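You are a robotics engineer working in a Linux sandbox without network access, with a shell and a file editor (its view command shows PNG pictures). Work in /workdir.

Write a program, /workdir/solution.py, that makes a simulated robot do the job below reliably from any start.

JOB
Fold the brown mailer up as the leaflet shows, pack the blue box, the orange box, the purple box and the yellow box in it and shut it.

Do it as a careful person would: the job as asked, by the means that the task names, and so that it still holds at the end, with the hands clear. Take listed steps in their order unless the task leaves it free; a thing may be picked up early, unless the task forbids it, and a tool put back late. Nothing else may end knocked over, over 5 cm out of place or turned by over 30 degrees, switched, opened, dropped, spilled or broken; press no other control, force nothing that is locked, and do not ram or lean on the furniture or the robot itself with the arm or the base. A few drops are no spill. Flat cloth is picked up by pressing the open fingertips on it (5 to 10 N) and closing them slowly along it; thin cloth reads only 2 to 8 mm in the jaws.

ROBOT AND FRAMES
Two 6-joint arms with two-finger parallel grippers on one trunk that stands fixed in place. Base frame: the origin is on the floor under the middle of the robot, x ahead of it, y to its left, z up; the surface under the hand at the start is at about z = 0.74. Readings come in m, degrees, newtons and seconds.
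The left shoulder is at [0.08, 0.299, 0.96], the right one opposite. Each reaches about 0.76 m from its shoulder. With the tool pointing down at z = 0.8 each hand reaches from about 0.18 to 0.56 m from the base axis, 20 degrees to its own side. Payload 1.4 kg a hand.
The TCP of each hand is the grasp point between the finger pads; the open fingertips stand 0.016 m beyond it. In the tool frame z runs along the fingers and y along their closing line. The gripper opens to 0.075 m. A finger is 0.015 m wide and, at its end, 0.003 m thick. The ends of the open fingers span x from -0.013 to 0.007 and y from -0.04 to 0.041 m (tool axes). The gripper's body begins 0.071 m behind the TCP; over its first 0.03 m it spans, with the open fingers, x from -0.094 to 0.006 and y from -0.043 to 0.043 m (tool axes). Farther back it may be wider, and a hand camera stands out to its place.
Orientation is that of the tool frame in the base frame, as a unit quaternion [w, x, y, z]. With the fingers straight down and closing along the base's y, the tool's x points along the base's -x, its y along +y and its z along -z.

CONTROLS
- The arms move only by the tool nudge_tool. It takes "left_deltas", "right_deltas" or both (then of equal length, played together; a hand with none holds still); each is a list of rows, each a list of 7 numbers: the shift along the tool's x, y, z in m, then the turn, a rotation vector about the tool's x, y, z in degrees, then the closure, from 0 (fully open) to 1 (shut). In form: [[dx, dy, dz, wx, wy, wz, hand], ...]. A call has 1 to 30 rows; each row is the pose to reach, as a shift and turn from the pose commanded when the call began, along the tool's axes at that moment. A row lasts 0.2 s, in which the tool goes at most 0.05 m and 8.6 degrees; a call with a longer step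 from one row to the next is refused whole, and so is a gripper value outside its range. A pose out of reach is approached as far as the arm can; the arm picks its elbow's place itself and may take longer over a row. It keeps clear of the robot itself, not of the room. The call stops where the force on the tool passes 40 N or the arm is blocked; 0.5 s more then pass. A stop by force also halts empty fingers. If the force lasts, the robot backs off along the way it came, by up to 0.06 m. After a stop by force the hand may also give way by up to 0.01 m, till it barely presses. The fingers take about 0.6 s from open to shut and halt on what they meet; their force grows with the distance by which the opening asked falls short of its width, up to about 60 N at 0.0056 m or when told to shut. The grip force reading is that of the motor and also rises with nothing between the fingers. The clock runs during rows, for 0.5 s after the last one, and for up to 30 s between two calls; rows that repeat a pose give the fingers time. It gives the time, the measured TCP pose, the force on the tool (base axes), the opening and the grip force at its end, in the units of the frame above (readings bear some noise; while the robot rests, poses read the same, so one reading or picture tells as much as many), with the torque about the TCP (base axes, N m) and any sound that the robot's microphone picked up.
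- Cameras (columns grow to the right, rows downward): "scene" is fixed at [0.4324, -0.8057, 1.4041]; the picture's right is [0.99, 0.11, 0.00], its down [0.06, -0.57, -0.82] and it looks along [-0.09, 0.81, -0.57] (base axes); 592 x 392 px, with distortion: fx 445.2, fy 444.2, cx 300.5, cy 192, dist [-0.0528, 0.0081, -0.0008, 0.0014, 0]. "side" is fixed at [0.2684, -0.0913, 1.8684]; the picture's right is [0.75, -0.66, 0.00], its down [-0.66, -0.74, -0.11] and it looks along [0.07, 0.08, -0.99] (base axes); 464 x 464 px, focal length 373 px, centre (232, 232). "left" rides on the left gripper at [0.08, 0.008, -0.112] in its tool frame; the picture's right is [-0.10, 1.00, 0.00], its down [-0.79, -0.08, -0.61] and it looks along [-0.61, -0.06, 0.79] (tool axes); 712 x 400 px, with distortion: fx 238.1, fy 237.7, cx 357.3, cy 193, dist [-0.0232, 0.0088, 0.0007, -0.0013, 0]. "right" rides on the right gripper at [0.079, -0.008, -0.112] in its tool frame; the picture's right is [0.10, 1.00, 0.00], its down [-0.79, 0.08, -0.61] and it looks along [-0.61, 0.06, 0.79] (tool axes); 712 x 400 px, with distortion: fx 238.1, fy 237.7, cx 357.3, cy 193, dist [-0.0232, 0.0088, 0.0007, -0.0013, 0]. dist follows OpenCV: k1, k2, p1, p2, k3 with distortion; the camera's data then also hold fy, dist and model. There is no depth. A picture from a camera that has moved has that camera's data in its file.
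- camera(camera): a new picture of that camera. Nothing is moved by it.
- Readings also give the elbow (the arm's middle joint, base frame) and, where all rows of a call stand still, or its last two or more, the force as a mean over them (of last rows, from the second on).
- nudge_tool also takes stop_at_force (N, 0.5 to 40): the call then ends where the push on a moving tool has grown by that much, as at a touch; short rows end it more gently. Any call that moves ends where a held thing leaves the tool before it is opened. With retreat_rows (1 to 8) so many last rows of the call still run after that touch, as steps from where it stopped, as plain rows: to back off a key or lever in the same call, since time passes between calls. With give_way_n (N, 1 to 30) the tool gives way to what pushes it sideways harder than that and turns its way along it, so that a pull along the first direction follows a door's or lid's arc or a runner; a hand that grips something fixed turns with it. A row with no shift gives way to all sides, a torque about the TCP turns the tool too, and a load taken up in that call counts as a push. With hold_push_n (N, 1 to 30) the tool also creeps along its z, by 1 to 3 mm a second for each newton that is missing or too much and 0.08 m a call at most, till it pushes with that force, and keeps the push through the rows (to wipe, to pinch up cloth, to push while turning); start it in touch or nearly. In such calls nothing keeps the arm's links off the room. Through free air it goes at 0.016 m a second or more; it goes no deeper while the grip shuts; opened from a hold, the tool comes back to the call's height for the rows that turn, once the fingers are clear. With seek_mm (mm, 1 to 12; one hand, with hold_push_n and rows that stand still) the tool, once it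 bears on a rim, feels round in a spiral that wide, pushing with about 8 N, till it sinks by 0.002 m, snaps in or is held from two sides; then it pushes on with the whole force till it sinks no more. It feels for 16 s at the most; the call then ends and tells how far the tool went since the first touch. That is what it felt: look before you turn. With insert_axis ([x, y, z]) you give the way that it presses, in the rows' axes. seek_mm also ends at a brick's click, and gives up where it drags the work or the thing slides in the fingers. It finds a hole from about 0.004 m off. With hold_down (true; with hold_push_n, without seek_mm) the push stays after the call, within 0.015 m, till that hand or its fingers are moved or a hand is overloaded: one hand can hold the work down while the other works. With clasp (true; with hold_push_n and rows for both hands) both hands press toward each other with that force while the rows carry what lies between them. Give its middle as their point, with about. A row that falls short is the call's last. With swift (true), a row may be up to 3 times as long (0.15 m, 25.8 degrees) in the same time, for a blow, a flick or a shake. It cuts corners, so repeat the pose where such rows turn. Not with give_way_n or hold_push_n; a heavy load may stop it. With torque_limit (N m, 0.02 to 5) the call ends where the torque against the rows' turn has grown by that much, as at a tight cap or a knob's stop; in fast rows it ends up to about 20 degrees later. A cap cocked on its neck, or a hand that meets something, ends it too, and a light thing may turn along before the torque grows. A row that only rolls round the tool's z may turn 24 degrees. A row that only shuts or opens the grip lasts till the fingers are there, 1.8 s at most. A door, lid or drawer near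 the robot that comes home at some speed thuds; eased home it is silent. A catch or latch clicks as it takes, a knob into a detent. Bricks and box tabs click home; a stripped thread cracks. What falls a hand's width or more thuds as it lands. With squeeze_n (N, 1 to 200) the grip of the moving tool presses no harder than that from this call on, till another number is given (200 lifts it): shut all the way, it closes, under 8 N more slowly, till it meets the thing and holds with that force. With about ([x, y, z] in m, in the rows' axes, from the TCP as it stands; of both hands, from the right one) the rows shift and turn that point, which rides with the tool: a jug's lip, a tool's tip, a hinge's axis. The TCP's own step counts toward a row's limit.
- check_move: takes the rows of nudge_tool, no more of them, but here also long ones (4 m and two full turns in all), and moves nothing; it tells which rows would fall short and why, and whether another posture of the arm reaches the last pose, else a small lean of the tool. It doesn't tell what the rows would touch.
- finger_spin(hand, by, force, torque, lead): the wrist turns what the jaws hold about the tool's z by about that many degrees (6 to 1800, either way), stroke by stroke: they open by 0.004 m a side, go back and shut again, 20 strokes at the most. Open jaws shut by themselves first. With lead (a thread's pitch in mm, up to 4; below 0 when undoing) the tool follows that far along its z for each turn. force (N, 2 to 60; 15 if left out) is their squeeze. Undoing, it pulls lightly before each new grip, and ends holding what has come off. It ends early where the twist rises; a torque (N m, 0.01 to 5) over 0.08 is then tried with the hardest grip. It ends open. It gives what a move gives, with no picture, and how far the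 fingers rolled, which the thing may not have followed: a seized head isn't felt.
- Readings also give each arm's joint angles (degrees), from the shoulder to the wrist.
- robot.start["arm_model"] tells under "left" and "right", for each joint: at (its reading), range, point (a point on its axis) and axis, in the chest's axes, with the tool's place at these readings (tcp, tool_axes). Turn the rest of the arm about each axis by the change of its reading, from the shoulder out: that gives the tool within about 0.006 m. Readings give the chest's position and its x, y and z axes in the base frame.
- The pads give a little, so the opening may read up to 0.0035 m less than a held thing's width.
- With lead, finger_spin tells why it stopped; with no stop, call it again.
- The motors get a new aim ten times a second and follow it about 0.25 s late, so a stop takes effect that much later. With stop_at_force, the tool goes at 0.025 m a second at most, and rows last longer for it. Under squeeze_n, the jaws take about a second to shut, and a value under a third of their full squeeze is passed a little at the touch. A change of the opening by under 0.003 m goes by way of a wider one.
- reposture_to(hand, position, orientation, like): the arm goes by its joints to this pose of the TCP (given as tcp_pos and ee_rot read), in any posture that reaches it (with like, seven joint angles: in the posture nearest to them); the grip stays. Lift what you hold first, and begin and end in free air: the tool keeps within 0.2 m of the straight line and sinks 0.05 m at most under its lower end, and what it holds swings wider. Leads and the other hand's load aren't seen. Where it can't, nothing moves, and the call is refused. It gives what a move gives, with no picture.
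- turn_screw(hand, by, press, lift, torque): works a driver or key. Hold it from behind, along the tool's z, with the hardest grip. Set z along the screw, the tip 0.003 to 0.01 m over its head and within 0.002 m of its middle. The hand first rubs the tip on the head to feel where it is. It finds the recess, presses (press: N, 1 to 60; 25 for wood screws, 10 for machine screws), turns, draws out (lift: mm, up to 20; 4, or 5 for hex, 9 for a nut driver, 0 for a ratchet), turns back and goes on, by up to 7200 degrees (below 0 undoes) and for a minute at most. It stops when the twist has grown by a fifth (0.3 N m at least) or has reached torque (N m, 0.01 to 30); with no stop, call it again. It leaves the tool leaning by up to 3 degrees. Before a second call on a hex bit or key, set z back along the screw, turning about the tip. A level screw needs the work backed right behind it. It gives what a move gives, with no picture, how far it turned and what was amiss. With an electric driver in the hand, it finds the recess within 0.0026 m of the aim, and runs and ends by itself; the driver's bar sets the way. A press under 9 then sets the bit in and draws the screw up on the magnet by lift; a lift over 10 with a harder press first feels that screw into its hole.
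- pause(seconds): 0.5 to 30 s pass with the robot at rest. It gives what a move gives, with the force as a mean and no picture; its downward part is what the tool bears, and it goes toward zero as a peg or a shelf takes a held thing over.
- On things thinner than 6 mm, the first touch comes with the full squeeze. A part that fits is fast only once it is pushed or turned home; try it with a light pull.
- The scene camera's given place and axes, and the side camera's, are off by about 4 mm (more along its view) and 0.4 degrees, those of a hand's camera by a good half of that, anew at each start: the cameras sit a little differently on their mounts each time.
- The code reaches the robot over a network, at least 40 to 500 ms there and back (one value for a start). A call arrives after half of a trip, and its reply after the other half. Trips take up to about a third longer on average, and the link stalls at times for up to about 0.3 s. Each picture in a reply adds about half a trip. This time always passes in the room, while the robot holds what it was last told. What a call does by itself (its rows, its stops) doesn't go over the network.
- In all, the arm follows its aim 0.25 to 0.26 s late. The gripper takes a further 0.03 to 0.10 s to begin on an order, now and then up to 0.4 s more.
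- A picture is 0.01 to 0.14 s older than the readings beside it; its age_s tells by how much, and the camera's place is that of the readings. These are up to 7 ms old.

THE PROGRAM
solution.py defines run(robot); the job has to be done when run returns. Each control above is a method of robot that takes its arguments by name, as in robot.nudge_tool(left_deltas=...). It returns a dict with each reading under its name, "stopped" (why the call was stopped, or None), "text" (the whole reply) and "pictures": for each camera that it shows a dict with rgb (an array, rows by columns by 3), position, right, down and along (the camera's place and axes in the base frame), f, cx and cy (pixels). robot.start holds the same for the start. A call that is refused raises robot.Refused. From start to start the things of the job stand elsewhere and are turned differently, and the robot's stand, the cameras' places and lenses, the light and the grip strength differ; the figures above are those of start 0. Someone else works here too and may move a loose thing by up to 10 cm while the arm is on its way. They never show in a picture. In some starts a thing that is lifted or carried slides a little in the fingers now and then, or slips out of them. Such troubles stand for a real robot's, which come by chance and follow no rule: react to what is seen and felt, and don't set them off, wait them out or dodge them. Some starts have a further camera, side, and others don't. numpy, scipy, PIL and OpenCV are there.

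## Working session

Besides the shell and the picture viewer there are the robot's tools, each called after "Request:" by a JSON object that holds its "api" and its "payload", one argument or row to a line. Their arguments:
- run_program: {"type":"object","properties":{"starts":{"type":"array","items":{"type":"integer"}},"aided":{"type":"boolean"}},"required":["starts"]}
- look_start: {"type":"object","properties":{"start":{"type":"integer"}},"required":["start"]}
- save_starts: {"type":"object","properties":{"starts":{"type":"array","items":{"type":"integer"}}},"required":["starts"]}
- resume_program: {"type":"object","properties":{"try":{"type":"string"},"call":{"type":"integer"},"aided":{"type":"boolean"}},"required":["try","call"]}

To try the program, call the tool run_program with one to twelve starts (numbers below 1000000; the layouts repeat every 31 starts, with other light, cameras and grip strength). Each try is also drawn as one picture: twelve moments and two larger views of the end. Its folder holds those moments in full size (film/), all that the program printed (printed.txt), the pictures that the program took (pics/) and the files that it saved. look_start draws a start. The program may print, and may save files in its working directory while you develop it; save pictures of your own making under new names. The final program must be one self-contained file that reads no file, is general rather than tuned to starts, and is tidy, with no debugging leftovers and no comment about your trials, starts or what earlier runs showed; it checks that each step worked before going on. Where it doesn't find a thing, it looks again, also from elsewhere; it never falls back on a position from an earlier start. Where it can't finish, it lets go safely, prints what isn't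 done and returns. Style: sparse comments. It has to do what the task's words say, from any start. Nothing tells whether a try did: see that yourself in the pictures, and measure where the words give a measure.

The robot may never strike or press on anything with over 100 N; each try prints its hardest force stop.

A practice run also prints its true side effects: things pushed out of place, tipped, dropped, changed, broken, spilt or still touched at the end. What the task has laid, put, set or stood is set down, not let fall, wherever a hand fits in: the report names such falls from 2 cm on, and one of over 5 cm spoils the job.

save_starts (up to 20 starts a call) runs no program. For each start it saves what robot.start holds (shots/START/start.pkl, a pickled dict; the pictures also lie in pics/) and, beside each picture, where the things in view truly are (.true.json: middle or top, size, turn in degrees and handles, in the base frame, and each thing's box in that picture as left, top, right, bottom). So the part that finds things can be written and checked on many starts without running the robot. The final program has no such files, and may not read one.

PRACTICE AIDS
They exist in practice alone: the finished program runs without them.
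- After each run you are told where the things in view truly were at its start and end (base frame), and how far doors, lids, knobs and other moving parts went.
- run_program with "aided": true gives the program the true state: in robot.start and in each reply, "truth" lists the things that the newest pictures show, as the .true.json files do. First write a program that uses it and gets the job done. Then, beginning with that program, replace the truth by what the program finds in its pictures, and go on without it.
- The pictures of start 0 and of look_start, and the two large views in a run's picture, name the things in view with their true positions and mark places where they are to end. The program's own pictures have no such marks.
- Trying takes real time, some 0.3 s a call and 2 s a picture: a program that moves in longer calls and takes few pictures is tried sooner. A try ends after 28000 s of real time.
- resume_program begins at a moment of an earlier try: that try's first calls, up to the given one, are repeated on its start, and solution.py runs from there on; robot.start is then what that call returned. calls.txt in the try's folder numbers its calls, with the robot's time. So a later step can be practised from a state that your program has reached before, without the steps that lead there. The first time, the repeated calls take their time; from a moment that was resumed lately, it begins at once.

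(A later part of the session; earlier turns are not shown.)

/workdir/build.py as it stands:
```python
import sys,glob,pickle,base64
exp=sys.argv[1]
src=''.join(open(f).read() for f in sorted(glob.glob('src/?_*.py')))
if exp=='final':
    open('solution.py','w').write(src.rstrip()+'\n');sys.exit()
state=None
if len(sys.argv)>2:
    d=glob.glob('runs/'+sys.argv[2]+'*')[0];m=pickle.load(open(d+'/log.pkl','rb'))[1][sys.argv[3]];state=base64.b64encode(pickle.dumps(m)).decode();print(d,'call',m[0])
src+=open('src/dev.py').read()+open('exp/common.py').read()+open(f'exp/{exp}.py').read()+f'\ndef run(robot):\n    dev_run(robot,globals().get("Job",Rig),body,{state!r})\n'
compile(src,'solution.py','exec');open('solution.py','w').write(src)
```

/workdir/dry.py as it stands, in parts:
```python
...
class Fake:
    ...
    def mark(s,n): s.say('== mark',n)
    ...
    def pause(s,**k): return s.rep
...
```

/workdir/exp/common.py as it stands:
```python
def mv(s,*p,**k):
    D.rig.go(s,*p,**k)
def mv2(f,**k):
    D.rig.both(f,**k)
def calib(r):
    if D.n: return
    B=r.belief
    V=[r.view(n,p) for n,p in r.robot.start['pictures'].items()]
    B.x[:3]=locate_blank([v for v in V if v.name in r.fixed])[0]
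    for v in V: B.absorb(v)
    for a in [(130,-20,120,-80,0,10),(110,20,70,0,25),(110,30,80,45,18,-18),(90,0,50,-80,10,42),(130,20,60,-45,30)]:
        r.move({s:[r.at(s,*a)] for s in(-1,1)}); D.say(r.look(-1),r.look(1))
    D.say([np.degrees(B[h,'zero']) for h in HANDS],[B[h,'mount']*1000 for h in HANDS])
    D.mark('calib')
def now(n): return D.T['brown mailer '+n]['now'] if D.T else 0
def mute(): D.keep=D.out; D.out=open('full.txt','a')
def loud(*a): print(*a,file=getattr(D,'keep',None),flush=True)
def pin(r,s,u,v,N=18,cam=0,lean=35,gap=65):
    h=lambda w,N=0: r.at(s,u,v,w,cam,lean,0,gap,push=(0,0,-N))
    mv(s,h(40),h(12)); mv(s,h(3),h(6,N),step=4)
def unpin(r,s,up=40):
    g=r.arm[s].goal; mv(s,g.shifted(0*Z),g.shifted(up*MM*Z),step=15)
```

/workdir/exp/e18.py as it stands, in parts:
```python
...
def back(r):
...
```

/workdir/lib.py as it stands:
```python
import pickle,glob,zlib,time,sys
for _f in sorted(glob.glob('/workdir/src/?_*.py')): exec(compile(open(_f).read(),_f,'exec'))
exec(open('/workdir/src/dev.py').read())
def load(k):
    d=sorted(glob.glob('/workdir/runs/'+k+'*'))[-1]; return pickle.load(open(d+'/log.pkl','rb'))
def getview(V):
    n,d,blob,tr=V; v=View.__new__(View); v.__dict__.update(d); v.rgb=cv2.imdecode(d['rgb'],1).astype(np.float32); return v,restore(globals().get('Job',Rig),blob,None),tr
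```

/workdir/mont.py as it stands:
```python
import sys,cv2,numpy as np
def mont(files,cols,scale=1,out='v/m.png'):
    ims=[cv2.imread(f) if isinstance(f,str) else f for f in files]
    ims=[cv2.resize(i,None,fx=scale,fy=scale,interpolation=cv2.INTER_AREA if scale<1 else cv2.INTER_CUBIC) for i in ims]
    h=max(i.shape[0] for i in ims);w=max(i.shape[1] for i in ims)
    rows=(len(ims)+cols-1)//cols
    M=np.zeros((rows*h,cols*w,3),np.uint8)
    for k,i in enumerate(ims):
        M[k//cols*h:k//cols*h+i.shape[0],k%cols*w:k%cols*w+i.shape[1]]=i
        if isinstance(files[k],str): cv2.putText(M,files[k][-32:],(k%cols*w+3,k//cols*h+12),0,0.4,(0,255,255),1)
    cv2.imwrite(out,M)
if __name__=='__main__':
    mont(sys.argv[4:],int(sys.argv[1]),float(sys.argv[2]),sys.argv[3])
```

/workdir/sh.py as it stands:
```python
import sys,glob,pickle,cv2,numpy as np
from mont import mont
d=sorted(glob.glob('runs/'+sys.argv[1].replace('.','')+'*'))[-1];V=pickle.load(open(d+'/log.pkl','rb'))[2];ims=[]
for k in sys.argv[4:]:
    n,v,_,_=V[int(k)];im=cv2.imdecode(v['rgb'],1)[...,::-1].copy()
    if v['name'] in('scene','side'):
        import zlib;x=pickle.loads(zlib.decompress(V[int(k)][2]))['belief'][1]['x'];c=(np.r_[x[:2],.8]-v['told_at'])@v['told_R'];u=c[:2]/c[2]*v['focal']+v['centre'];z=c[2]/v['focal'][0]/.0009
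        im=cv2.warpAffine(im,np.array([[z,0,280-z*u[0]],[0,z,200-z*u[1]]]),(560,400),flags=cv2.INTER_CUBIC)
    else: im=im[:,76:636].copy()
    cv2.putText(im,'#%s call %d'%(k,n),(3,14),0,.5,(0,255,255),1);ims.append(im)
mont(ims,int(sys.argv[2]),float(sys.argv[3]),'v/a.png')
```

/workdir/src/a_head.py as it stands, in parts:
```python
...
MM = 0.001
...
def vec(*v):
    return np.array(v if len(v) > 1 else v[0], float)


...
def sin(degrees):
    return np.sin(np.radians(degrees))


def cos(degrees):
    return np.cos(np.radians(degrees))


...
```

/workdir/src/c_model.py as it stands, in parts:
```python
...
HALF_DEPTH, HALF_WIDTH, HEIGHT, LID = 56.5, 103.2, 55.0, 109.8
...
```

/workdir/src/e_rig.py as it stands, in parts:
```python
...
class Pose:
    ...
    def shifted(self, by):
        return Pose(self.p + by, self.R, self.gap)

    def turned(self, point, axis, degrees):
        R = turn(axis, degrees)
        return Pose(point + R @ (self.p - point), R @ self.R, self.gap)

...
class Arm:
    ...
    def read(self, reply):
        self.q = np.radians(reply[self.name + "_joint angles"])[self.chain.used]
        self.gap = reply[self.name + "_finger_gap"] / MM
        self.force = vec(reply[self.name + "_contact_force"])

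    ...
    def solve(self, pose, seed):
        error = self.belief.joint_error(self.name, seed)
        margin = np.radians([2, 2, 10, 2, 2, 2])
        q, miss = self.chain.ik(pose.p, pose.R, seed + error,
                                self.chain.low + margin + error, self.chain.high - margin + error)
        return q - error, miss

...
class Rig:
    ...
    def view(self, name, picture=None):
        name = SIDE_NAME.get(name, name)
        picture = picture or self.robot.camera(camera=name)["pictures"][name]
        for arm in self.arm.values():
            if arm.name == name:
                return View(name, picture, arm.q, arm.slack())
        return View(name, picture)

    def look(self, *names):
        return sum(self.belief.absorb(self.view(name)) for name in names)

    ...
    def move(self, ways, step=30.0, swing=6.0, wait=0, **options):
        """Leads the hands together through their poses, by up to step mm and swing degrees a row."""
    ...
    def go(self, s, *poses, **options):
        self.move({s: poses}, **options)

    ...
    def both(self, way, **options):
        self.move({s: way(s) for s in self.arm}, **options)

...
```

```bash
cd /workdir; ./lg 0 190 | tail -n +5; python3 sh.py 0 2 1 0 1
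```

```text
87 R(47 4 4.6)e(-1 -1 -1)F(0 0 16)g65 
88 L(-138 80 27.9)e(-1 1 2)F(-1 -2 2)g40 B77 BL78 lbe-4 li50 lt8
89 L(-78 37 30.4)e(2 5 4)F(-2 -4 0)g40 B72 lbe139
91 L(-140 25 80.4)e(0 0 0)F(0 -3 0)g0 BL71 lbe83
92 L(-139 -81 25.5)e(-2 -2 0)F(-2 0 2)g0 
93 L(-128 -38 26.3)e(-47 -6 0)F(-9 -2 8)g0 F92 lfe58
95 L(-139 -26 77.4)e(1 -1 -3)F(0 -1 -3)g0 F77 lfe82
96 L(-122 122 102.5)e(-42 27 3)F(-9 -2 5)g0 M(-3 2 1 y-2) B78 BL77 lw-43
97 L(-86 62 95.0)e(-6 10 -5)F(0 4 0)g0 B81 BL80 L-2 lw-53
98 L(-87 -87 79.6)e(-2 -2 0)F(-1 -2 1)g0 B73
99 L(-82 -53 43.4)e(3 7 5)F(-2 -3 1)g0 F89
100 L(-84 -82 83.8)e(1 -2 -1)F(0 1 -2)g0 F83
== mark nudged 100 real 101
101 L(-172 -1 23.7)e(0 -1 2)F(0 0 2)g70 
102 L(-167 -2 23.5)e(-2 -2 2)F(-2 -3 2)g2 li76 lt13
103 L(-113 -4 81.5)e(6 -4 0)F(-5 -2 -1)g2 lbe87 lfe88 li3 lo82 lt4
104 L(-181 -3 59.7)e(-1 -3 0)F(1 1 2)g49 lfe82 li31 lo39 lt8
105 L(-89 -1 69.0)e(-2 -1 0)F(-5 -3 2)g55 F80 lbe93 lfe96 li60 lo91 lt15
== mark top-1 105 real 120
106 L(-71 -1 63.0)e(1 -1 -1)F(-5 -4 2)g60 lfe95 li77 lt17
107 L(-68 -1 53.4)e(1 -1 -1)F(0 1 4)g60 lfe93 li89
108 L(-70 -2 42.8)e(1 -2 -1)F(0 -1 4)g60 lbe92 lfe90 li106 lt19
109 L(-74 -2 39.0)e(2 -2 3)F(0 0 4)g50 lbe89 li115 lo90
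110 L(-73 2 37.1)e(9 2 7)F(2 -3 8)g40 
   pic#0 left 
== mark over-1 111 real 130
112 L(-78 1 36.0)e(3 1 9)F(-4 -2 3)g28 lt25
113 L(-81 1 35.5)e(9 1 9)F(0 0 4)g25 B74 li117 lt28
114 L(-84 1 35.5)e(14 1 8)F(0 0 3)g23 lt31
   pic#1 left 
116 L(-80 -1 89.7)e(0 -1 0)F(1 2 -2)g40 lbe83 lfe83 li68 lo51 lt13
   pic#2 left 
== mark roll-1 117 real 142
== mark end 117 real 142
```

View /workdir/v/a.png

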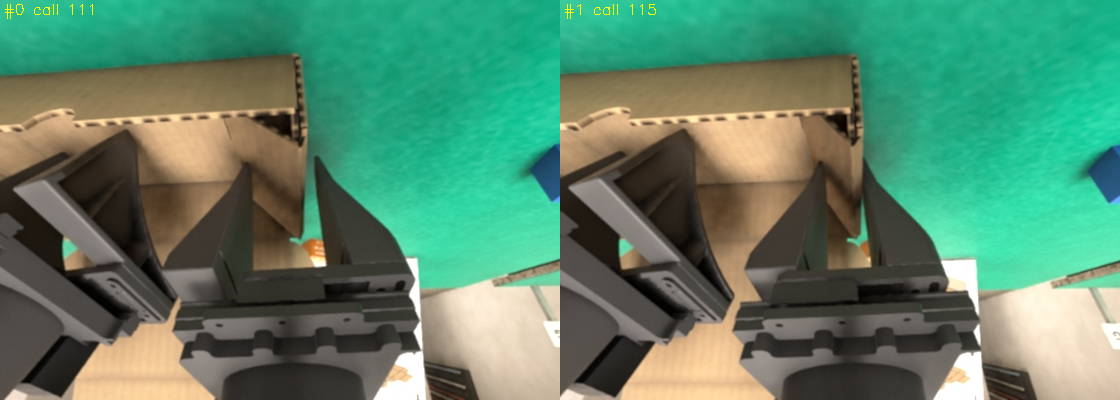

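```bash
cd /workdir; cat > src/f_fold.py <<'E'
# ---------------------------------------------------------------- folding moves

class Folder(Rig):
    """The single folds. Each one bends its crease well past the angle wanted, since the card springs back."""

    def hold(self, seconds):
        self.robot.pause(seconds=seconds)

    def hover(self, s):
        return self.at(s, 185, -25, 110, -70, 15, 0, 50)

    def pin(self, s, u, v, camera, lean, gap, force=18):
        def at(w, down=0):
            return self.at(s, u, v, w, camera, lean, 0, gap, push=(0, 0, -down))
        self.go(s, at(85), at(14))
        self.go(s, at(3), at(6, force), step=4)

    def unpin(self, s):
        goal = self.arm[s].goal
        self.go(s, goal.shifted(0 * Z), goal.shifted(0.08 * Z), step=15)

    def raise_inner(self, s):
        """Buckles an inner wall up by its edge, so that it can serve as a handle."""
        def at(u, w, inward=0, up=0, tilt=8):
            return self.at(s, u, 0, w, -90, 10, tilt, 50, 1, push=(-inward, 0, up))
        self.go(s, at(230, 70))
        self.pin(-s, -60, 0, 0, 35, 65)
        self.go(s, at(226, 20))
        self.look(s)
        self.go(s, at(226, 6), at(226, -1), at(226, 1, 0, -3), at(218, 1, 5, -3), at(218, 1, 4), step=4)
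        self.go(s, at(214, 28, 4.5, 0.5), at(211, 30, 9, -2, 15), at(195, 44, 7, -1, 25), at(168, 45, 4, 0, 25),
                at(150, 38, 3, -1, 25), step=7)
        self.go(s, at(170, 45), at(225, 45), at(225, 75), step=15)
        self.unpin(-s)

    def handle(self, s, lean, gap=0, w=20, tilt=0):
        return self.at(s, 165 + gap / 10 + tilt / 3, 0.4 * lean - 3, w, -90, lean, tilt, gap)

    def take_handles(self, lean):
        self.both(lambda s: [self.handle(s, lean, 70), self.handle(s, lean)], wait=3)

    def rock(self, name, *stages, wait=0):
        """Tips the held blank over a crease. A stage is an angle and a shift ahead and up."""
        point, axis = self.crease(name)
        lean = -5 if name == "front" else 35
        self.both(lambda s: [self.handle(s, lean).turned(point, axis, -angle).shifted(vec(ahead, 0, up) * MM)
                             for angle, ahead, up in stages], wait=wait)

    def break_walls(self):
        """Lets the table bend the front and back walls far enough for a finger to get under them."""
        ahead = (0.465 - self.belief["pose"][0]) / MM
        self.both(lambda s: [self.handle(s, 0, 70, 80)])
        self.take_handles(-5)
        self.rock("front", (0, 0, 15), (30, ahead / 2, 45), (35, ahead, 40), (35, ahead, 0), (55, ahead, 0),
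                  (72, ahead, 0), wait=3)
        self.rock("front", (60, ahead, 30), (30, ahead / 2, 30), (0, 0, 15), (0, 0, 0))
        self.both(lambda s: [self.handle(s, -5, 70)])
        self.take_handles(35)
        self.rock("back", (30, -15, 0), (56, -30, 0), (30, -15, 0), (0, 0, 0))
        self.go(-1, self.handle(-1, 35, 70), self.handle(-1, 20, 70, 80))

    def fold_back(self):
        """The right hand keeps its handle while the left one sweeps the lid over."""
        def at(angle, u=48, force=0):
            radius = np.interp(angle, [30, 90, 135, 145], [165, 140, 70, 44])
            return self.at(-1, u, HALF_DEPTH + radius * cos(angle), 2 + radius * sin(angle), -90,
                           np.interp(angle, [20, 60], [20, 0]), np.interp(angle, [120, 145], [55, 35]),
                           push=(0, -force * sin(angle), force * cos(angle)))
        held, crease = self.handle(1, 35, tilt=15), self.crease("front")
        self.move({1: [held.turned(*crease, -15)], -1: [self.at(-1, 180, 100, 100, -90, 20, 45)]})
        self.go(-1, at(20, 170), at(20))
        braced = self.at(1, 170, 11, 20, -90, 35, 15, push=(0, 1.5, 0))
        self.move({1: [held.turned(*crease, -8), braced], -1: [at(35), at(50)]}, step=15)
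        self.go(-1, *[at(angle, force=1.5) for angle in range(60, 121, 10)], step=15)
        self.move({1: [held], -1: [at(135, force=3), at(145, force=8)]}, step=10)
        self.go(-1, at(152, force=16), at(162, force=24), step=3)
        self.hold(12)
        self.go(-1, *[at(angle) for angle in range(145, 59, -10)], at(60, 175), step=15)

    def carry(self, x):
        self.belief.x[0] = x
        self.go(1, self.handle(1, 35, 0, 22, 15), step=12, wait=2)
        self.go(1, self.handle(1, 35, 60, 22, 15), self.handle(1, 35, 60, 85, 15), step=12)

    def fold_front(self):
        def at(angle, force=0, clear=0):
            v, w = (-55 * cos(angle), 55 * sin(angle) - 14) if angle < 90 else (-42 * cos(angle), 42 * sin(angle))
            return self.at(-1, 35, v - HALF_DEPTH - 2 - clear, max(10, 2 + w), 0, 34,
                           np.interp(angle, [30, 120], [-20, -5]), push=(0, force * sin(angle), force * cos(angle)))
        self.pin(1, 88, 24, 0, 33, 36, 25)
        self.go(-1, self.at(-1, 60, -130, 70, 0, 35, -20), at(28, 0, 22))
        self.go(-1, at(28, 1), *[at(angle, 6) for angle in (50, 70, 90, 110, 130, 140)], step=9)
        self.go(-1, at(150, 12), at(155, 18), at(162, 24), step=3)
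        self.hold(12)
        self.go(-1, at(140), *[at(angle, 0, 8) for angle in (120, 100, 80, 60)],
                self.at(-1, 60, -110, 85, 0, 35, -20), step=15)
        self.unpin(1)

    def fold_ear(self, s, name):
        def at(angle, force=0, up=0, out=0):
            radius = np.interp(angle, [0, 60], [40, 36])
            side = 1 if name == "back ear" else -1
            hand = (-90, np.interp(angle, [20, 120], [-5, 25]), 38) if side > 0 else (
                0, 35, np.interp(angle, [40, 110], [-20, 0]))
            return self.at(s, 100 + radius * cos(angle) + 5 * sin(angle) + out,
                           side * (57 - radius * sin(angle) + 5 * cos(angle)),
                           np.interp(angle, [0, 90], [21, 27]) + up, *hand,
                           push=(-force * sin(angle), -side * force * cos(angle), 0))
        self.go(s, at(0, 0, 65, 35), at(-70, 0, 55, 45), at(-70, 0, 5, 12), at(-68))
        self.go(s, at(-45), at(-20, 0.5), *[at(angle, 1.5) for angle in range(0, 141, 20)], step=10)
        self.hold(5)
        self.go(s, at(110), at(80), at(55), at(50, 0, 60, 25), step=15)

    def raise_outer(self, s):
        def at(angle, gap=0, up=0, force=0):
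            return self.at(s, 103 + 62 * cos(angle) + gap / 10, 0, 22 + 62 * sin(angle) + up, -90, 25, 0, gap,
                           push=(-force * sin(angle), 0, force * cos(angle)))
        self.go(s, at(0, 70, 60), at(0, 70))
        self.go(s, at(0), wait=2)
        self.go(s, *[at(angle, force=3.5) for angle in (20, 40, 65)], step=10)
        self.go(s, at(50), at(38), at(38, 50), at(38, 50, 60))

    def roll_side(self, s):
        """One finger rolls the inner wall over the ears; then both pinch it home."""
        def at(u, w, gap=50, out=0, up=0):
            return self.at(s, u, 0, w, -90, 25, 0, gap, -1, push=(out, 0, up))
        self.go(s, at(185, 120), at(185, 58))
        self.go(s, at(140, 60, 50, -2, -1), at(121, 63, 50, -2, -2), at(104, 67, 50, -2, -2),
                at(87, 69, 55, -2, -2), at(72, 64, 60, -2, -3), step=10)
        self.go(s, at(69, 54, 60, -1, -3), at(71, 44, 60, 0, -3), at(76, 36, 50, 1, -3), at(82, 30, 40, 2, -3),
                step=8)
        for gap in (25, 16, 8, 0):
            self.go(s, at(101 - gap / 1.5, 27, gap), wait=2)
        self.go(s, at(80, 28, 40), at(80, 90, 40))


E
cat >> exp/common.py <<'E'
def fix(r,o=(.003,-.003)):
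    if D.T: t=D.T['brown mailer']; r.belief.x[:3]=t['centre'][0]+o[0],t['centre'][1]+o[1],np.radians(t['yaw']-1)
def snap(r,name,*who):
    r.move({s:[r.hover(s)] for s in who or(-1,1)}); mute()
    for n in(-1,1,'scene'): r.view(n)
    D.out=D.keep; D.mark(name)
E
cat > exp/e21.py <<'E'
def body(r):
    E=r.belief.expect
    for s in(-1,1): E(('inner',s),55,5); E(('top',s),6,3)
    r.belief.x[0]-=.003
    r.fold_back(); E('back',90,5); r.carry(.44); fix(r); snap(r,'back')
    r.fold_front(); E('front',90,5); fix(r); snap(r,'front')
    for s in(-1,1):
        r.pin(-s,48,0,-75,28,65)
        for n in('back ear','front ear'): r.fold_ear(s,n); E((n,s),80,5)
        snap(r,'ears%d'%s,s); r.raise_outer(s); r.roll_side(s)
        for n in('outer','top','inner'): E((n,s),90,5)
        r.unpin(-s); snap(r,'roll%d'%s)
E
python3 dry.py e21 .387 -.039 -90 | grep -v ==; python3 build.py e21 032 rocked
```

```text
runs/032_start16 call 62Traceback (most recent call last):
  File "/workdir/dry.py", line 98, in <module>
    r=make(*map(float,sys.argv[2:5])); body(r); print(D.n,'calls')
                                       ~~~~^^^
  File "e21", line 5, in body
    def cyl(a,b,r,n=10,d=.012):
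        ^^^^^^^^^^^
AttributeError: 'Rig' object has no attribute 'fold_back'
```

```bash
cd /workdir; printf 'class Job(Folder):\n    pass\n\n\n' > src/z_job.py; python3 dry.py e21 .387 -.039 -90 | grep -v ==; python3 build.py e21 032 rocked
```

```text
12 pin:15 Rh:T 1 Rh:rw 0 Rh:L 1
13 pin:16 Rh:rw 1 Rh:L 0 Ra:rw 13
18 unpin:20 Rh:rw 1 Rh:L 1 Rh:T 1
19 snap:26 Rh:T 1
20 pin:15 Rh:T 10 Rh:L 5 Ra:T 11
21 pin:16 Rh:L 5 Ra:T 6
22 fold_ear:109 left MISS 11 q[ 8. 83. 12. 85. 52.  7.]
23 fold_ear:110 left MISS 36 q[20. 87. 12. 84. 58. 14.] Lh:lw 1 Lh:L 1
24 fold_ear:112 left MISS 47 q[11. 83. 12. 86. 51.  4.] Lh:lw 1 Lh:L 2
25 fold_ear:109 left MISS 161 q[ 40.  86.  12.  86. 105.  -7.] arms 1 Lh:lw 1 Lh:L 1 Lh:T 1 La:T 1 Lh:F 1 Lh:B 1 La:L 7
26 fold_ear:110 left MISS 120 q[ 43.  91.  12.  86. 103.  -7.] arms 1 Lh:F 1 Lh:B 1 Lh:L 1 La:L 1 La:T 1 Lh:T 1 Lh:lw 2
27 fold_ear:112 left MISS 115 q[ 32.  81.  12.  86.  92. -33.] arms 8 Lh:lw 1 Lh:L 1 Lh:T 0 La:L 1 La:T 1
28 snap:26 left MISS 117 q[23. 77. 12. 86. 87. -9.] Lh:lw 1 Lh:L 1 Lh:T 1 La:T 4
29 raise_outer:118 LONGROW left MISS 109 q[23. 78. 12. 86. 88. -6.] Lh:lw 1
30 raise_outer:119 left MISS 63 q[25. 87. 12. 86. 94. 13.] Lh:lw 1 Lh:L 1
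31 raise_outer:120 left MISS 71 q[27. 81. 11. 85. 92. 13.] Lh:lw 0 Lh:L 1 La:T 8 Lh:T 0
32 raise_outer:121 LONGROW left MISS 89 q[26. 75. 12. 86. 96. 20.] Lh:lw 1 Lh:L 1 Lh:T 2 La:T 10
33 roll_side:127 left MISS 107 q[19. 75. 12. 86. 95. 18.]
34 roll_side:128 left MISS 88 q[20. 83. 12. 86. 93. 18.] arms 29 Lh:lw 2 Lh:L 1 Lh:T 0 La:T 2
35 roll_side:130 left MISS 49 q[33. 82. 12. 84. 96. 20.] arms 30 Lh:lw 1 Lh:L 1 Lh:T 4 La:T 1
36 roll_side:133 left MISS 41 q[33. 85. 12. 86. 99. 23.] Lh:lw 2 Lh:L 1 Lh:T 4 La:T 1
37 roll_side:133 left MISS 40 q[33. 85. 12. 86. 98. 23.] Lh:lw 3 Lh:L 1 Lh:T 5 La:T 2
38 roll_side:133 left MISS 40 q[33. 85. 12. 86. 98. 23.] Lh:lw 2 Lh:L 0 Lh:T 5 La:T 1
39 roll_side:133 left MISS 41 q[33. 85. 12. 86. 98. 23.] Lh:lw 1 Lh:L 1 Lh:T 6 La:T 1
40 roll_side:134 left MISS 57 q[33. 78. 12. 86. 96. 18.] Lh:lw 2 Lh:L 1 Lh:T 1 La:T 1
41 unpin:20 arms 24 Rh:L 5 Ra:T 6 Rh:T 5
42 snap:26 left MISS 117 q[24. 77. 12. 86. 93. 10.] Lh:L 5 Lh:T 1 Rh:T 10
43 pin:15 LONGROW left MISS 101 q[27. 77. 12. 86. 92. 10.] Lh:L 0 Lh:T 1 La:T 1
44 pin:16 left MISS 26 q[ 41.  86.  12.  86. 105.  31.] Lh:L 0 Lh:T 2 La:L 1 La:T 0
45 fold_ear:109 LONGROW right MISS 6 q[ 3. 80. 29. 74. 52.  1.] table 2
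46 fold_ear:110 LONGROW right MISS 12 q[ 4. 86. 19. 79. 52.  1.] Rh:rw 1
47 fold_ear:112 Rh:rw 1
49 fold_ear:110 arms 12 Ra:T 4
50 fold_ear:112 arms 15 Ra:T 11
52 raise_outer:118 Rh:rw 8
53 raise_outer:119 Rh:rw 8
54 raise_outer:120 arms 15 Rh:rw 8 Rh:T 8
55 raise_outer:121 arms 24 Rh:T 9
57 roll_side:128 arms 4 Rh:T 8
65 calls
runs/032_start16 call 62
```

```bash
cd /workdir; python3 - <<'E'
s=open('src/e_rig.py').read()
s=s.replace("margin = np.radians([2, 2, 10, 2, 2, 2])","margin = np.radians([2, 2, 28, 2, 2, 2])")
open('src/e_rig.py','w').write(s)
s=open('src/f_fold.py').read()
s=s.replace('''    def handle(self, s, lean, gap=0, w=20, tilt=0):
        return self.at(s, 165 + gap / 10 + tilt / 3, 0.4 * lean - 3, w, -90, lean, tilt, gap)
''','''    def handle(self, s, lean, gap=0, w=20, tilt=0, down=0):
        return self.at(s, 165 + gap / 10 + tilt / 3, 0.4 * lean - 3, w, -90, lean, tilt, gap, push=(0, 0, -down))

    def take_handle(self, s):
        self.go(s, self.handle(s, 35, 60, 85, 10), self.handle(s, 35, 60, 20, 10))
        self.go(s, self.handle(s, 35, 0, 20, 10), wait=3)

    def anchor(self, s, force):
        self.go(s, self.handle(s, 35, 0, 20, 10, force), step=5)

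    def drop_handle(self, s):
        self.go(s, *[self.handle(s, 35, gap, w, 10) for gap, w in ((0, 21), (60, 21), (60, 85))], step=15)
''')
s=s.replace("tilt=15), self.crease","tilt=10), self.crease").replace('''        braced = self.at(1, 170, 11, 20, -90, 35, 15, push=(0, 1.5, 0))
        self.move({1: [held.turned(*crease, -8), braced], -1: [at(35), at(50)]}, step=15)
        self.go(-1, *[at(angle, force=1.5) for angle in range(60, 121, 10)], step=15)
        self.move({1: [held], -1: [at(135, force=3), at(145, force=8)]}, step=10)
''','''        self.move({1: [held.turned(*crease, -8), held], -1: [at(28), at(36)]}, step=15)
        self.anchor(1, 20)
        self.go(-1, *[at(angle, force=1.5) for angle in range(50, 121, 10)], step=15)
        self.go(-1, at(135, force=3), at(145, force=8), step=10)
''')
a=s.index('    def carry'); b=s.index('    def fold_front')
s=s[:a]+'''    def carry(self, x):
        self.anchor(1, 0)
        self.belief.x[:3] = x, 0, -np.pi / 2
        self.go(1, self.handle(1, 35, 0, 23, 10), step=12, wait=2)

'''+s[b:]
s=s.replace("        self.pin(1, 88, 24, 0, 33, 36, 25)\n","        self.anchor(1, 26)\n").replace("step=15)\n        self.unpin(1)\n","step=15)\n").replace("self.at(-1, 35, v - HALF","self.at(-1, -35, v - HALF")
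a=s.index('    def raise_outer')
s=s[:a]+'''    def raise_outers(self):
        """Squeezes the two handles together, which lifts the outer walls."""
        def at(s, angle, gap=0, up=0, inward=0):
            return self.at(s, 103 + 62 * cos(angle) + gap / 10, 8, 20 + 62 * sin(angle) + up, -90, 35, 0, gap,
                           push=(-inward, 0, 0))
        self.both(lambda s: [at(s, 0, 70, 65), at(s, 0, 70), at(s, 0)], wait=3)
        self.both(lambda s: [at(s, 12, inward=2)] + [at(s, angle, inward=6) for angle in (25, 45, 65)], step=10)
        self.both(lambda s: [at(s, 50), at(s, 35), at(s, 35, 50), at(s, 35, 50, 65)])

    def roll_sides(self, sides):
        """One finger rolls the inner wall over the ears; then both pinch it home."""
        def go(*stages, **options):
            self.move({s: [self.at(s, u, 5, w, -90, 32, 0, gap, -1, push=(out, 0, up))
                           for u, w, gap, out, up in stages] for s in sides}, **options)
        go((185, 120, 50, 0, 0), (185, 58, 50, 0, 0))
        go((140, 60, 50, -2, -1), (121, 63, 50, -2, -2), (104, 67, 50, -2, -2), (87, 69, 55, -2, -2),
           (72, 64, 60, -2, -3), step=10)
        go((69, 54, 60, -1, -3), (71, 44, 60, 0, -3), (76, 36, 50, 1, -3), (82, 30, 40, 2, -3), step=8)
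        for gap in (25, 16, 8, 0):
            go((101 - gap / 1.5, 27, gap, 0, 0), wait=2)
        go((80, 28, 40, 0, 0), (80, 90, 40, 0, 0))


'''
open('src/f_fold.py','w').write(s)
E
cat > exp/e21.py <<'E'
def body(r):
    E=r.belief.expect
    for s in(-1,1): E(('inner',s),55,5); E(('top',s),6,3)
    r.belief.x[0]-=.003
    r.fold_back(); E('back',90,5); snap(r,'back',-1); r.carry(.43); fix(r)
    r.fold_front(); E('front',90,5); snap(r,'front',-1); r.carry(.38); fix(r)
    for s in(-1,1):
        if s>0: r.drop_handle(1); fix(r); r.take_handle(-1)
        r.anchor(-s,20)
        for n in('back ear','front ear'): r.fold_ear(s,n); E((n,s),80,5)
        snap(r,'ears%d'%s,s)
    r.drop_handle(-1); fix(r); D.mark('ears')
    r.raise_outers(); snap(r,'outers'); fix(r); r.roll_sides((-1,1))
    for s in(-1,1):
        for n in('outer','top','inner'): E((n,s),90,5)
    snap(r,'rolled')
E
python3 dry.py e21 .387 -.039 -90 | grep -v ==; python3 build.py e21 032 rocked
```

```text
1 fold_back:80 right MISS 12 q[ 16.  14. 147. -18.  95.  16.]
3 fold_back:82 right MISS 9 q[ 15.  15. 147. -19.  93.  16.]
4 anchor:44 chest 0
11 anchor:44 chest 6
13 anchor:44 chest 22
14 fold_front:101 left MISS 2 q[ 44.   5. 147.  -8.  77. -49.]
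19 anchor:44 chest 28
20 carry:93 Rh:rw 7
21 anchor:44 chest 0
23 fold_ear:119 Lh:lw 2
24 fold_ear:121 Lh:lw 1
25 fold_ear:118 left MISS 13 q[ 33.  11. 147.   2.  69. -60.]
26 fold_ear:119 left MISS 12 q[ 33.  13. 147.  -1.  69. -60.]
29 drop_handle:47 chest 3
32 anchor:44 chest 0
34 fold_ear:119 Rh:rw 2
35 fold_ear:121 Rh:rw 1
36 fold_ear:118 right MISS 13 q[ 33.  11. 147.   2.  69. -60.]
37 fold_ear:119 right MISS 12 q[ 33.  13. 147.  -1.  69. -60.] Ra:T 3
38 fold_ear:121 Ra:T 6
40 drop_handle:47 chest 3
53 calls
runs/032_start16 call 62
```

```bash
cd /workdir && ls && wc -l src/*.py exp/*.py && cat src/a_head.py src/b_chain.py src/c_model.py
```

```text
build.py
dry.py
exp
fit0.py
fit1.py
fit2.py
fit3.py
fit4.py
fm
full.txt
geo.py
lg
lib.py
mont.py
pics
rect.py
runs
sh.py
shots
solution.py
src
start0
t1.py
t_loc.py
t_top.py
v
   53 src/a_head.py
   61 src/b_chain.py
   49 src/base0.py
  104 src/c_model.py
  214 src/d_vision.py
   83 src/dev.py
  180 src/e_rig.py
  145 src/f_fold.py
   29 src/kin0.py
    4 src/z_job.py
   28 exp/common.py
   21 exp/e1.py
   20 exp/e10.py
   18 exp/e11.py
   15 exp/e12.py
   17 exp/e13.py
   15 exp/e14.py
   21 exp/e15.py
   23 exp/e16.py
   53 exp/e17.py
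   63 exp/e18.py
   20 exp/e19.py
   27 exp/e2.py
   29 exp/e20.py
   16 exp/e21.py
   25 exp/e3.py
   14 exp/e4.py
   14 exp/e5.py
   13 exp/e6.py
   11 exp/e7.py
   19 exp/e8.py
   11 exp/e9.py
 1415 total
"""Folds a roll-end mailer from its flat blank, packs four boxes in it and shuts it."""
import re

import cv2
import numpy as np
from scipy.spatial.transform import Rotation

TABLE = 0.74
X, Y, Z = np.eye(3)
MM = 0.001


class Failed(Exception):
    pass


def vec(*v):
    return np.array(v if len(v) > 1 else v[0], float)


def unit(v):
    v = np.asarray(v, float)
    return v / (np.linalg.norm(v, axis=-1, keepdims=True) + 1e-12)


def cross(a, b):
    return a[..., [1, 2, 0]] * b[..., [2, 0, 1]] - a[..., [2, 0, 1]] * b[..., [1, 2, 0]]


def expm(w):
    return cv2.Rodrigues(np.asarray(w, float))[0]


def logm(R):
    return Rotation.from_matrix(R).as_rotvec()


def turn(axis, degrees):
    return expm(np.radians(degrees) * axis)


def sin(degrees):
    return np.sin(np.radians(degrees))


def cos(degrees):
    return np.cos(np.radians(degrees))


def wrap(degrees, period=360):
    return (degrees + period / 2) % period - period / 2


# ---------------------------------------------------------------- arm model

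TIP = vec(0, 0, 0.016)
SAG = np.radians([0, 0.07, 0.05, 0.35, 0.4, 0])    # gear flex per N m
PLAY = np.radians([0.18, 0, 0, 0, 0.08, 0.08])     # backlash that gravity doesn't take up
DRAG = np.radians([0.25, 0.55, 0.55, 0.45, 0.42, 0.43])    # lag from friction
STIFFNESS = vec(80, 80, 80, 10, 10, 10)
USUAL_LOAD = vec(0, 9, 5, 0.7, 0, 0)


class Chain:
    """Kinematics of one arm up to the middle of its fingertips."""

    def __init__(self, model, chest, chest_axes):
        C = vec(chest_axes).T
        self.used = [i for i, a in enumerate(model["axis"]) if np.linalg.norm(a) > 0.5]
        self.axis = unit(vec(model["axis"])[self.used] @ C.T)
        self.point = vec(model["point"])[self.used] @ C.T + chest
        self.at = np.radians(model["at"])[self.used]
        self.low, self.high = np.radians(model["range"])[self.used].T
        self.R = Rotation.from_matrix(C @ vec(model["tool_axes"]).T).as_matrix()
        self.tip = C @ vec(model["tcp"]) + chest + self.R @ TIP

    def fk(self, q):
        R, t = np.eye(3), np.zeros(3)
        axes, points = np.empty((6, 3)), np.empty((6, 3))
        for i, angle in enumerate(q - self.at):
            axes[i], points[i] = R @ self.axis[i], R @ self.point[i] + t
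            R = R @ expm(self.axis[i] * angle)
            t = points[i] - R @ self.point[i]
        return R @ self.tip + t, R @ self.R, axes, points

    def ik(self, p, R, q, low=None, high=None):
        low, high = (self.low, self.high) if low is None else (low, high)
        q = np.clip(q, low, high)
        for _ in range(40):
            p0, R0, axes, points = self.fk(q)
            miss = np.r_[p - p0, 0.05 * logm(R @ R0.T)]
            J = np.r_[cross(axes, p0 - points).T, 0.05 * axes.T]
            for _ in range(2):
                step = np.linalg.solve(J.T @ J + 1e-6 * np.eye(6), J.T @ miss)
                J[:, ((q <= low) & (step < 0)) | ((q >= high) & (step > 0))] = 0
            size = abs(step).max()
            if size < 1e-4:
                break
            q = np.clip(q + step * min(1, 0.3 / size), low, high)
        return q, np.linalg.norm(miss)

    def yielding(self, q, push):
        p, _, axes, points = self.fk(q)
        return (cross(axes, p - points) @ push[:3] + axes @ push[3:]) * (1 / STIFFNESS + SAG)

    def load(self, q):
        p, R, axes, at = self.fk(q)
        mass = vec(0, 1.4, 1.0, 0.45, 0.4, 0.7)
        where = vec(at[0], (at[1] + at[2]) / 2, (at[2] + at[3]) / 2, at[4], at[5],
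                    p + R @ vec(-0.044, 0, -0.106))
        moment = vec([mass[j:] @ (where[j:] - at[j]) for j in range(6)])
        return 9.8 * (cross(moment, -Z) * axes).sum(1) - USUAL_LOAD


# ---------------------------------------------------------------- mailer model
# The mailer's frame, in mm: x to its right, y toward its lid, z up from the table.

CARD = 3.0
HALF_DEPTH, HALF_WIDTH, HEIGHT, LID = 56.5, 103.2, 55.0, 109.8


def mirrored(half):
    return half + [(-u, v) for u, v in half[::-1]]


def cut_panels():
    """name: (parent, point of its crease, axis of its crease, outline when flat)"""
    panels = {
        "base": (None, (0, 0), X, mirrored([(103.2, -56.5), (103.2, 56.5)])),
        "front": ("base", (0, -56.5), -X, mirrored(
            [(4, -101), (9, -105), (11, -111.5), (101, -111.5), (101, -56.5)])),
        "back": ("base", (0, 56.5), X, mirrored([(101, 56.5), (101, 111.5)])),
        "lid": ("back", (0, 111.5), X, mirrored([(93, 111.5), (93, 221.3)])),
        "flap": ("lid", (0, 221.3), X, mirrored(
            [(87.5, 221.3), (87.5, 250), (86, 257.5), (82, 263.6), (76, 267.7), (68.5, 269.2)])),
    }
    ear = [(100, 59.3), (149, 59.3), (152, 62.3), (152, 93.7), (127.5, 107.6), (100, 109.3)]
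    for s in (-1, 1):
        for name, parent, u, outline in (
                ("front ear", "front", 100, [(u, -v) for u, v in ear[::-1]]),
                ("back ear", "back", 100, ear),
                ("outer", "base", 103.2, [(103.2, -57.5), (158.3, -57.5), (158.3, 57.5), (103.2, 57.5)]),
                ("top", ("outer", s), 158.3, [(158.3, -53.3), (165.2, -53.3), (165.2, 53.3), (158.3, 53.3)]),
                ("inner", ("top", s), 165.2, [(165.2, -53.3), (218, -50.2), (218, 50.2), (165.2, 53.3)]),
                ("wing", "lid", 91.8, [(91.8, 114), (103, 117), (113, 124), (122, 134), (130, 146),
                                       (138, 160), (138, 197.5), (91.8, 214)])):
            panels[name, s] = (parent, (s * u, 0), -s * Y, [(s * u, v) for u, v in outline][::s])
    return panels


PANELS = cut_panels()
NAMES = list(PANELS)
INDEX = {name: i for i, name in enumerate(NAMES)}
PARENT = [INDEX.get(panel[0], -1) for panel in PANELS.values()]
PIVOT = vec([(*panel[1], CARD / 2) for panel in PANELS.values()]) * MM
AXIS = vec([panel[2] for panel in PANELS.values()])
OUTLINE = [vec(panel[3]) for panel in PANELS.values()]


def carried_by():
    carried = np.eye(len(NAMES), dtype=bool)
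    for i in range(1, len(NAMES)):
        carried[i] |= carried[PARENT[i]]
    return carried


def panel_masks():
    masks = np.zeros((len(NAMES), 600, 600), np.uint8)
    for mask, outline in zip(masks, OUTLINE):
        cv2.fillPoly(mask, [np.round((outline + 300) * 8).astype(np.int32)], 1, shift=3)
    return masks.astype(bool)


def edge_points(step=4):
    owner, points, outward = [], [], []
    for i, outline in enumerate(OUTLINE):
        for a, b in zip(outline, np.roll(outline, -1, 0)):
            count = int(np.linalg.norm(b - a) / step)
            for p in [a + (b - a) * (k + 0.5) / count for k in range(count)]:
                if not (abs(p[0]) > 217 and 16 < abs(p[1]) < 43):
                    owner.append(i)
                    points.append((*p, CARD / 2))
                    outward.append(unit([b[1] - a[1], a[0] - b[0], 0]))
    return np.array(owner), vec(points) * MM, vec(outward)


CARRIED = carried_by()
MASKS = panel_masks()
EDGE_OWNER, EDGE_POINT, EDGE_OUT = edge_points()


class Shape:
    """The panels' places for a pose (x, y, yaw) and crease angles in radians."""

    def __init__(self, pose, angles):
        self.R, self.t = np.empty((len(NAMES), 3, 3)), np.empty((len(NAMES), 3))
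        self.R[0], self.t[0] = expm(Z * pose[2]), (pose[0], pose[1], TABLE)
        for i in range(1, len(NAMES)):
            R, t = self.R[PARENT[i]], self.t[PARENT[i]]
            self.R[i] = R @ expm(AXIS[i] * angles[i])
            self.t[i] = t + (R - self.R[i]) @ PIVOT[i]

    def place(self, owner, points):
        return self.direct(owner, points) + self.t[owner]

    def direct(self, owner, directions):
        return np.einsum("...ij,...j->...i", self.R[owner], directions)

    def cast(self, origin, rays):
        """Distance along each ray to each panel; infinite where it misses."""
        o = np.einsum("kji,kj->ki", self.R, origin - self.t)[:, None]
        d = rays @ self.R
        reach = (CARD / 2 * MM - o[..., 2]) / (d[..., 2] + 1e-12)
        uv = np.clip((o[..., :2] + reach[..., None] * d[..., :2]) / MM + 300.5, 0, 599).astype(int)
        hit = MASKS[np.arange(len(NAMES))[:, None], uv[..., 1], uv[..., 0]]
        return np.where(hit & (reach > 0), reach, np.inf)
```

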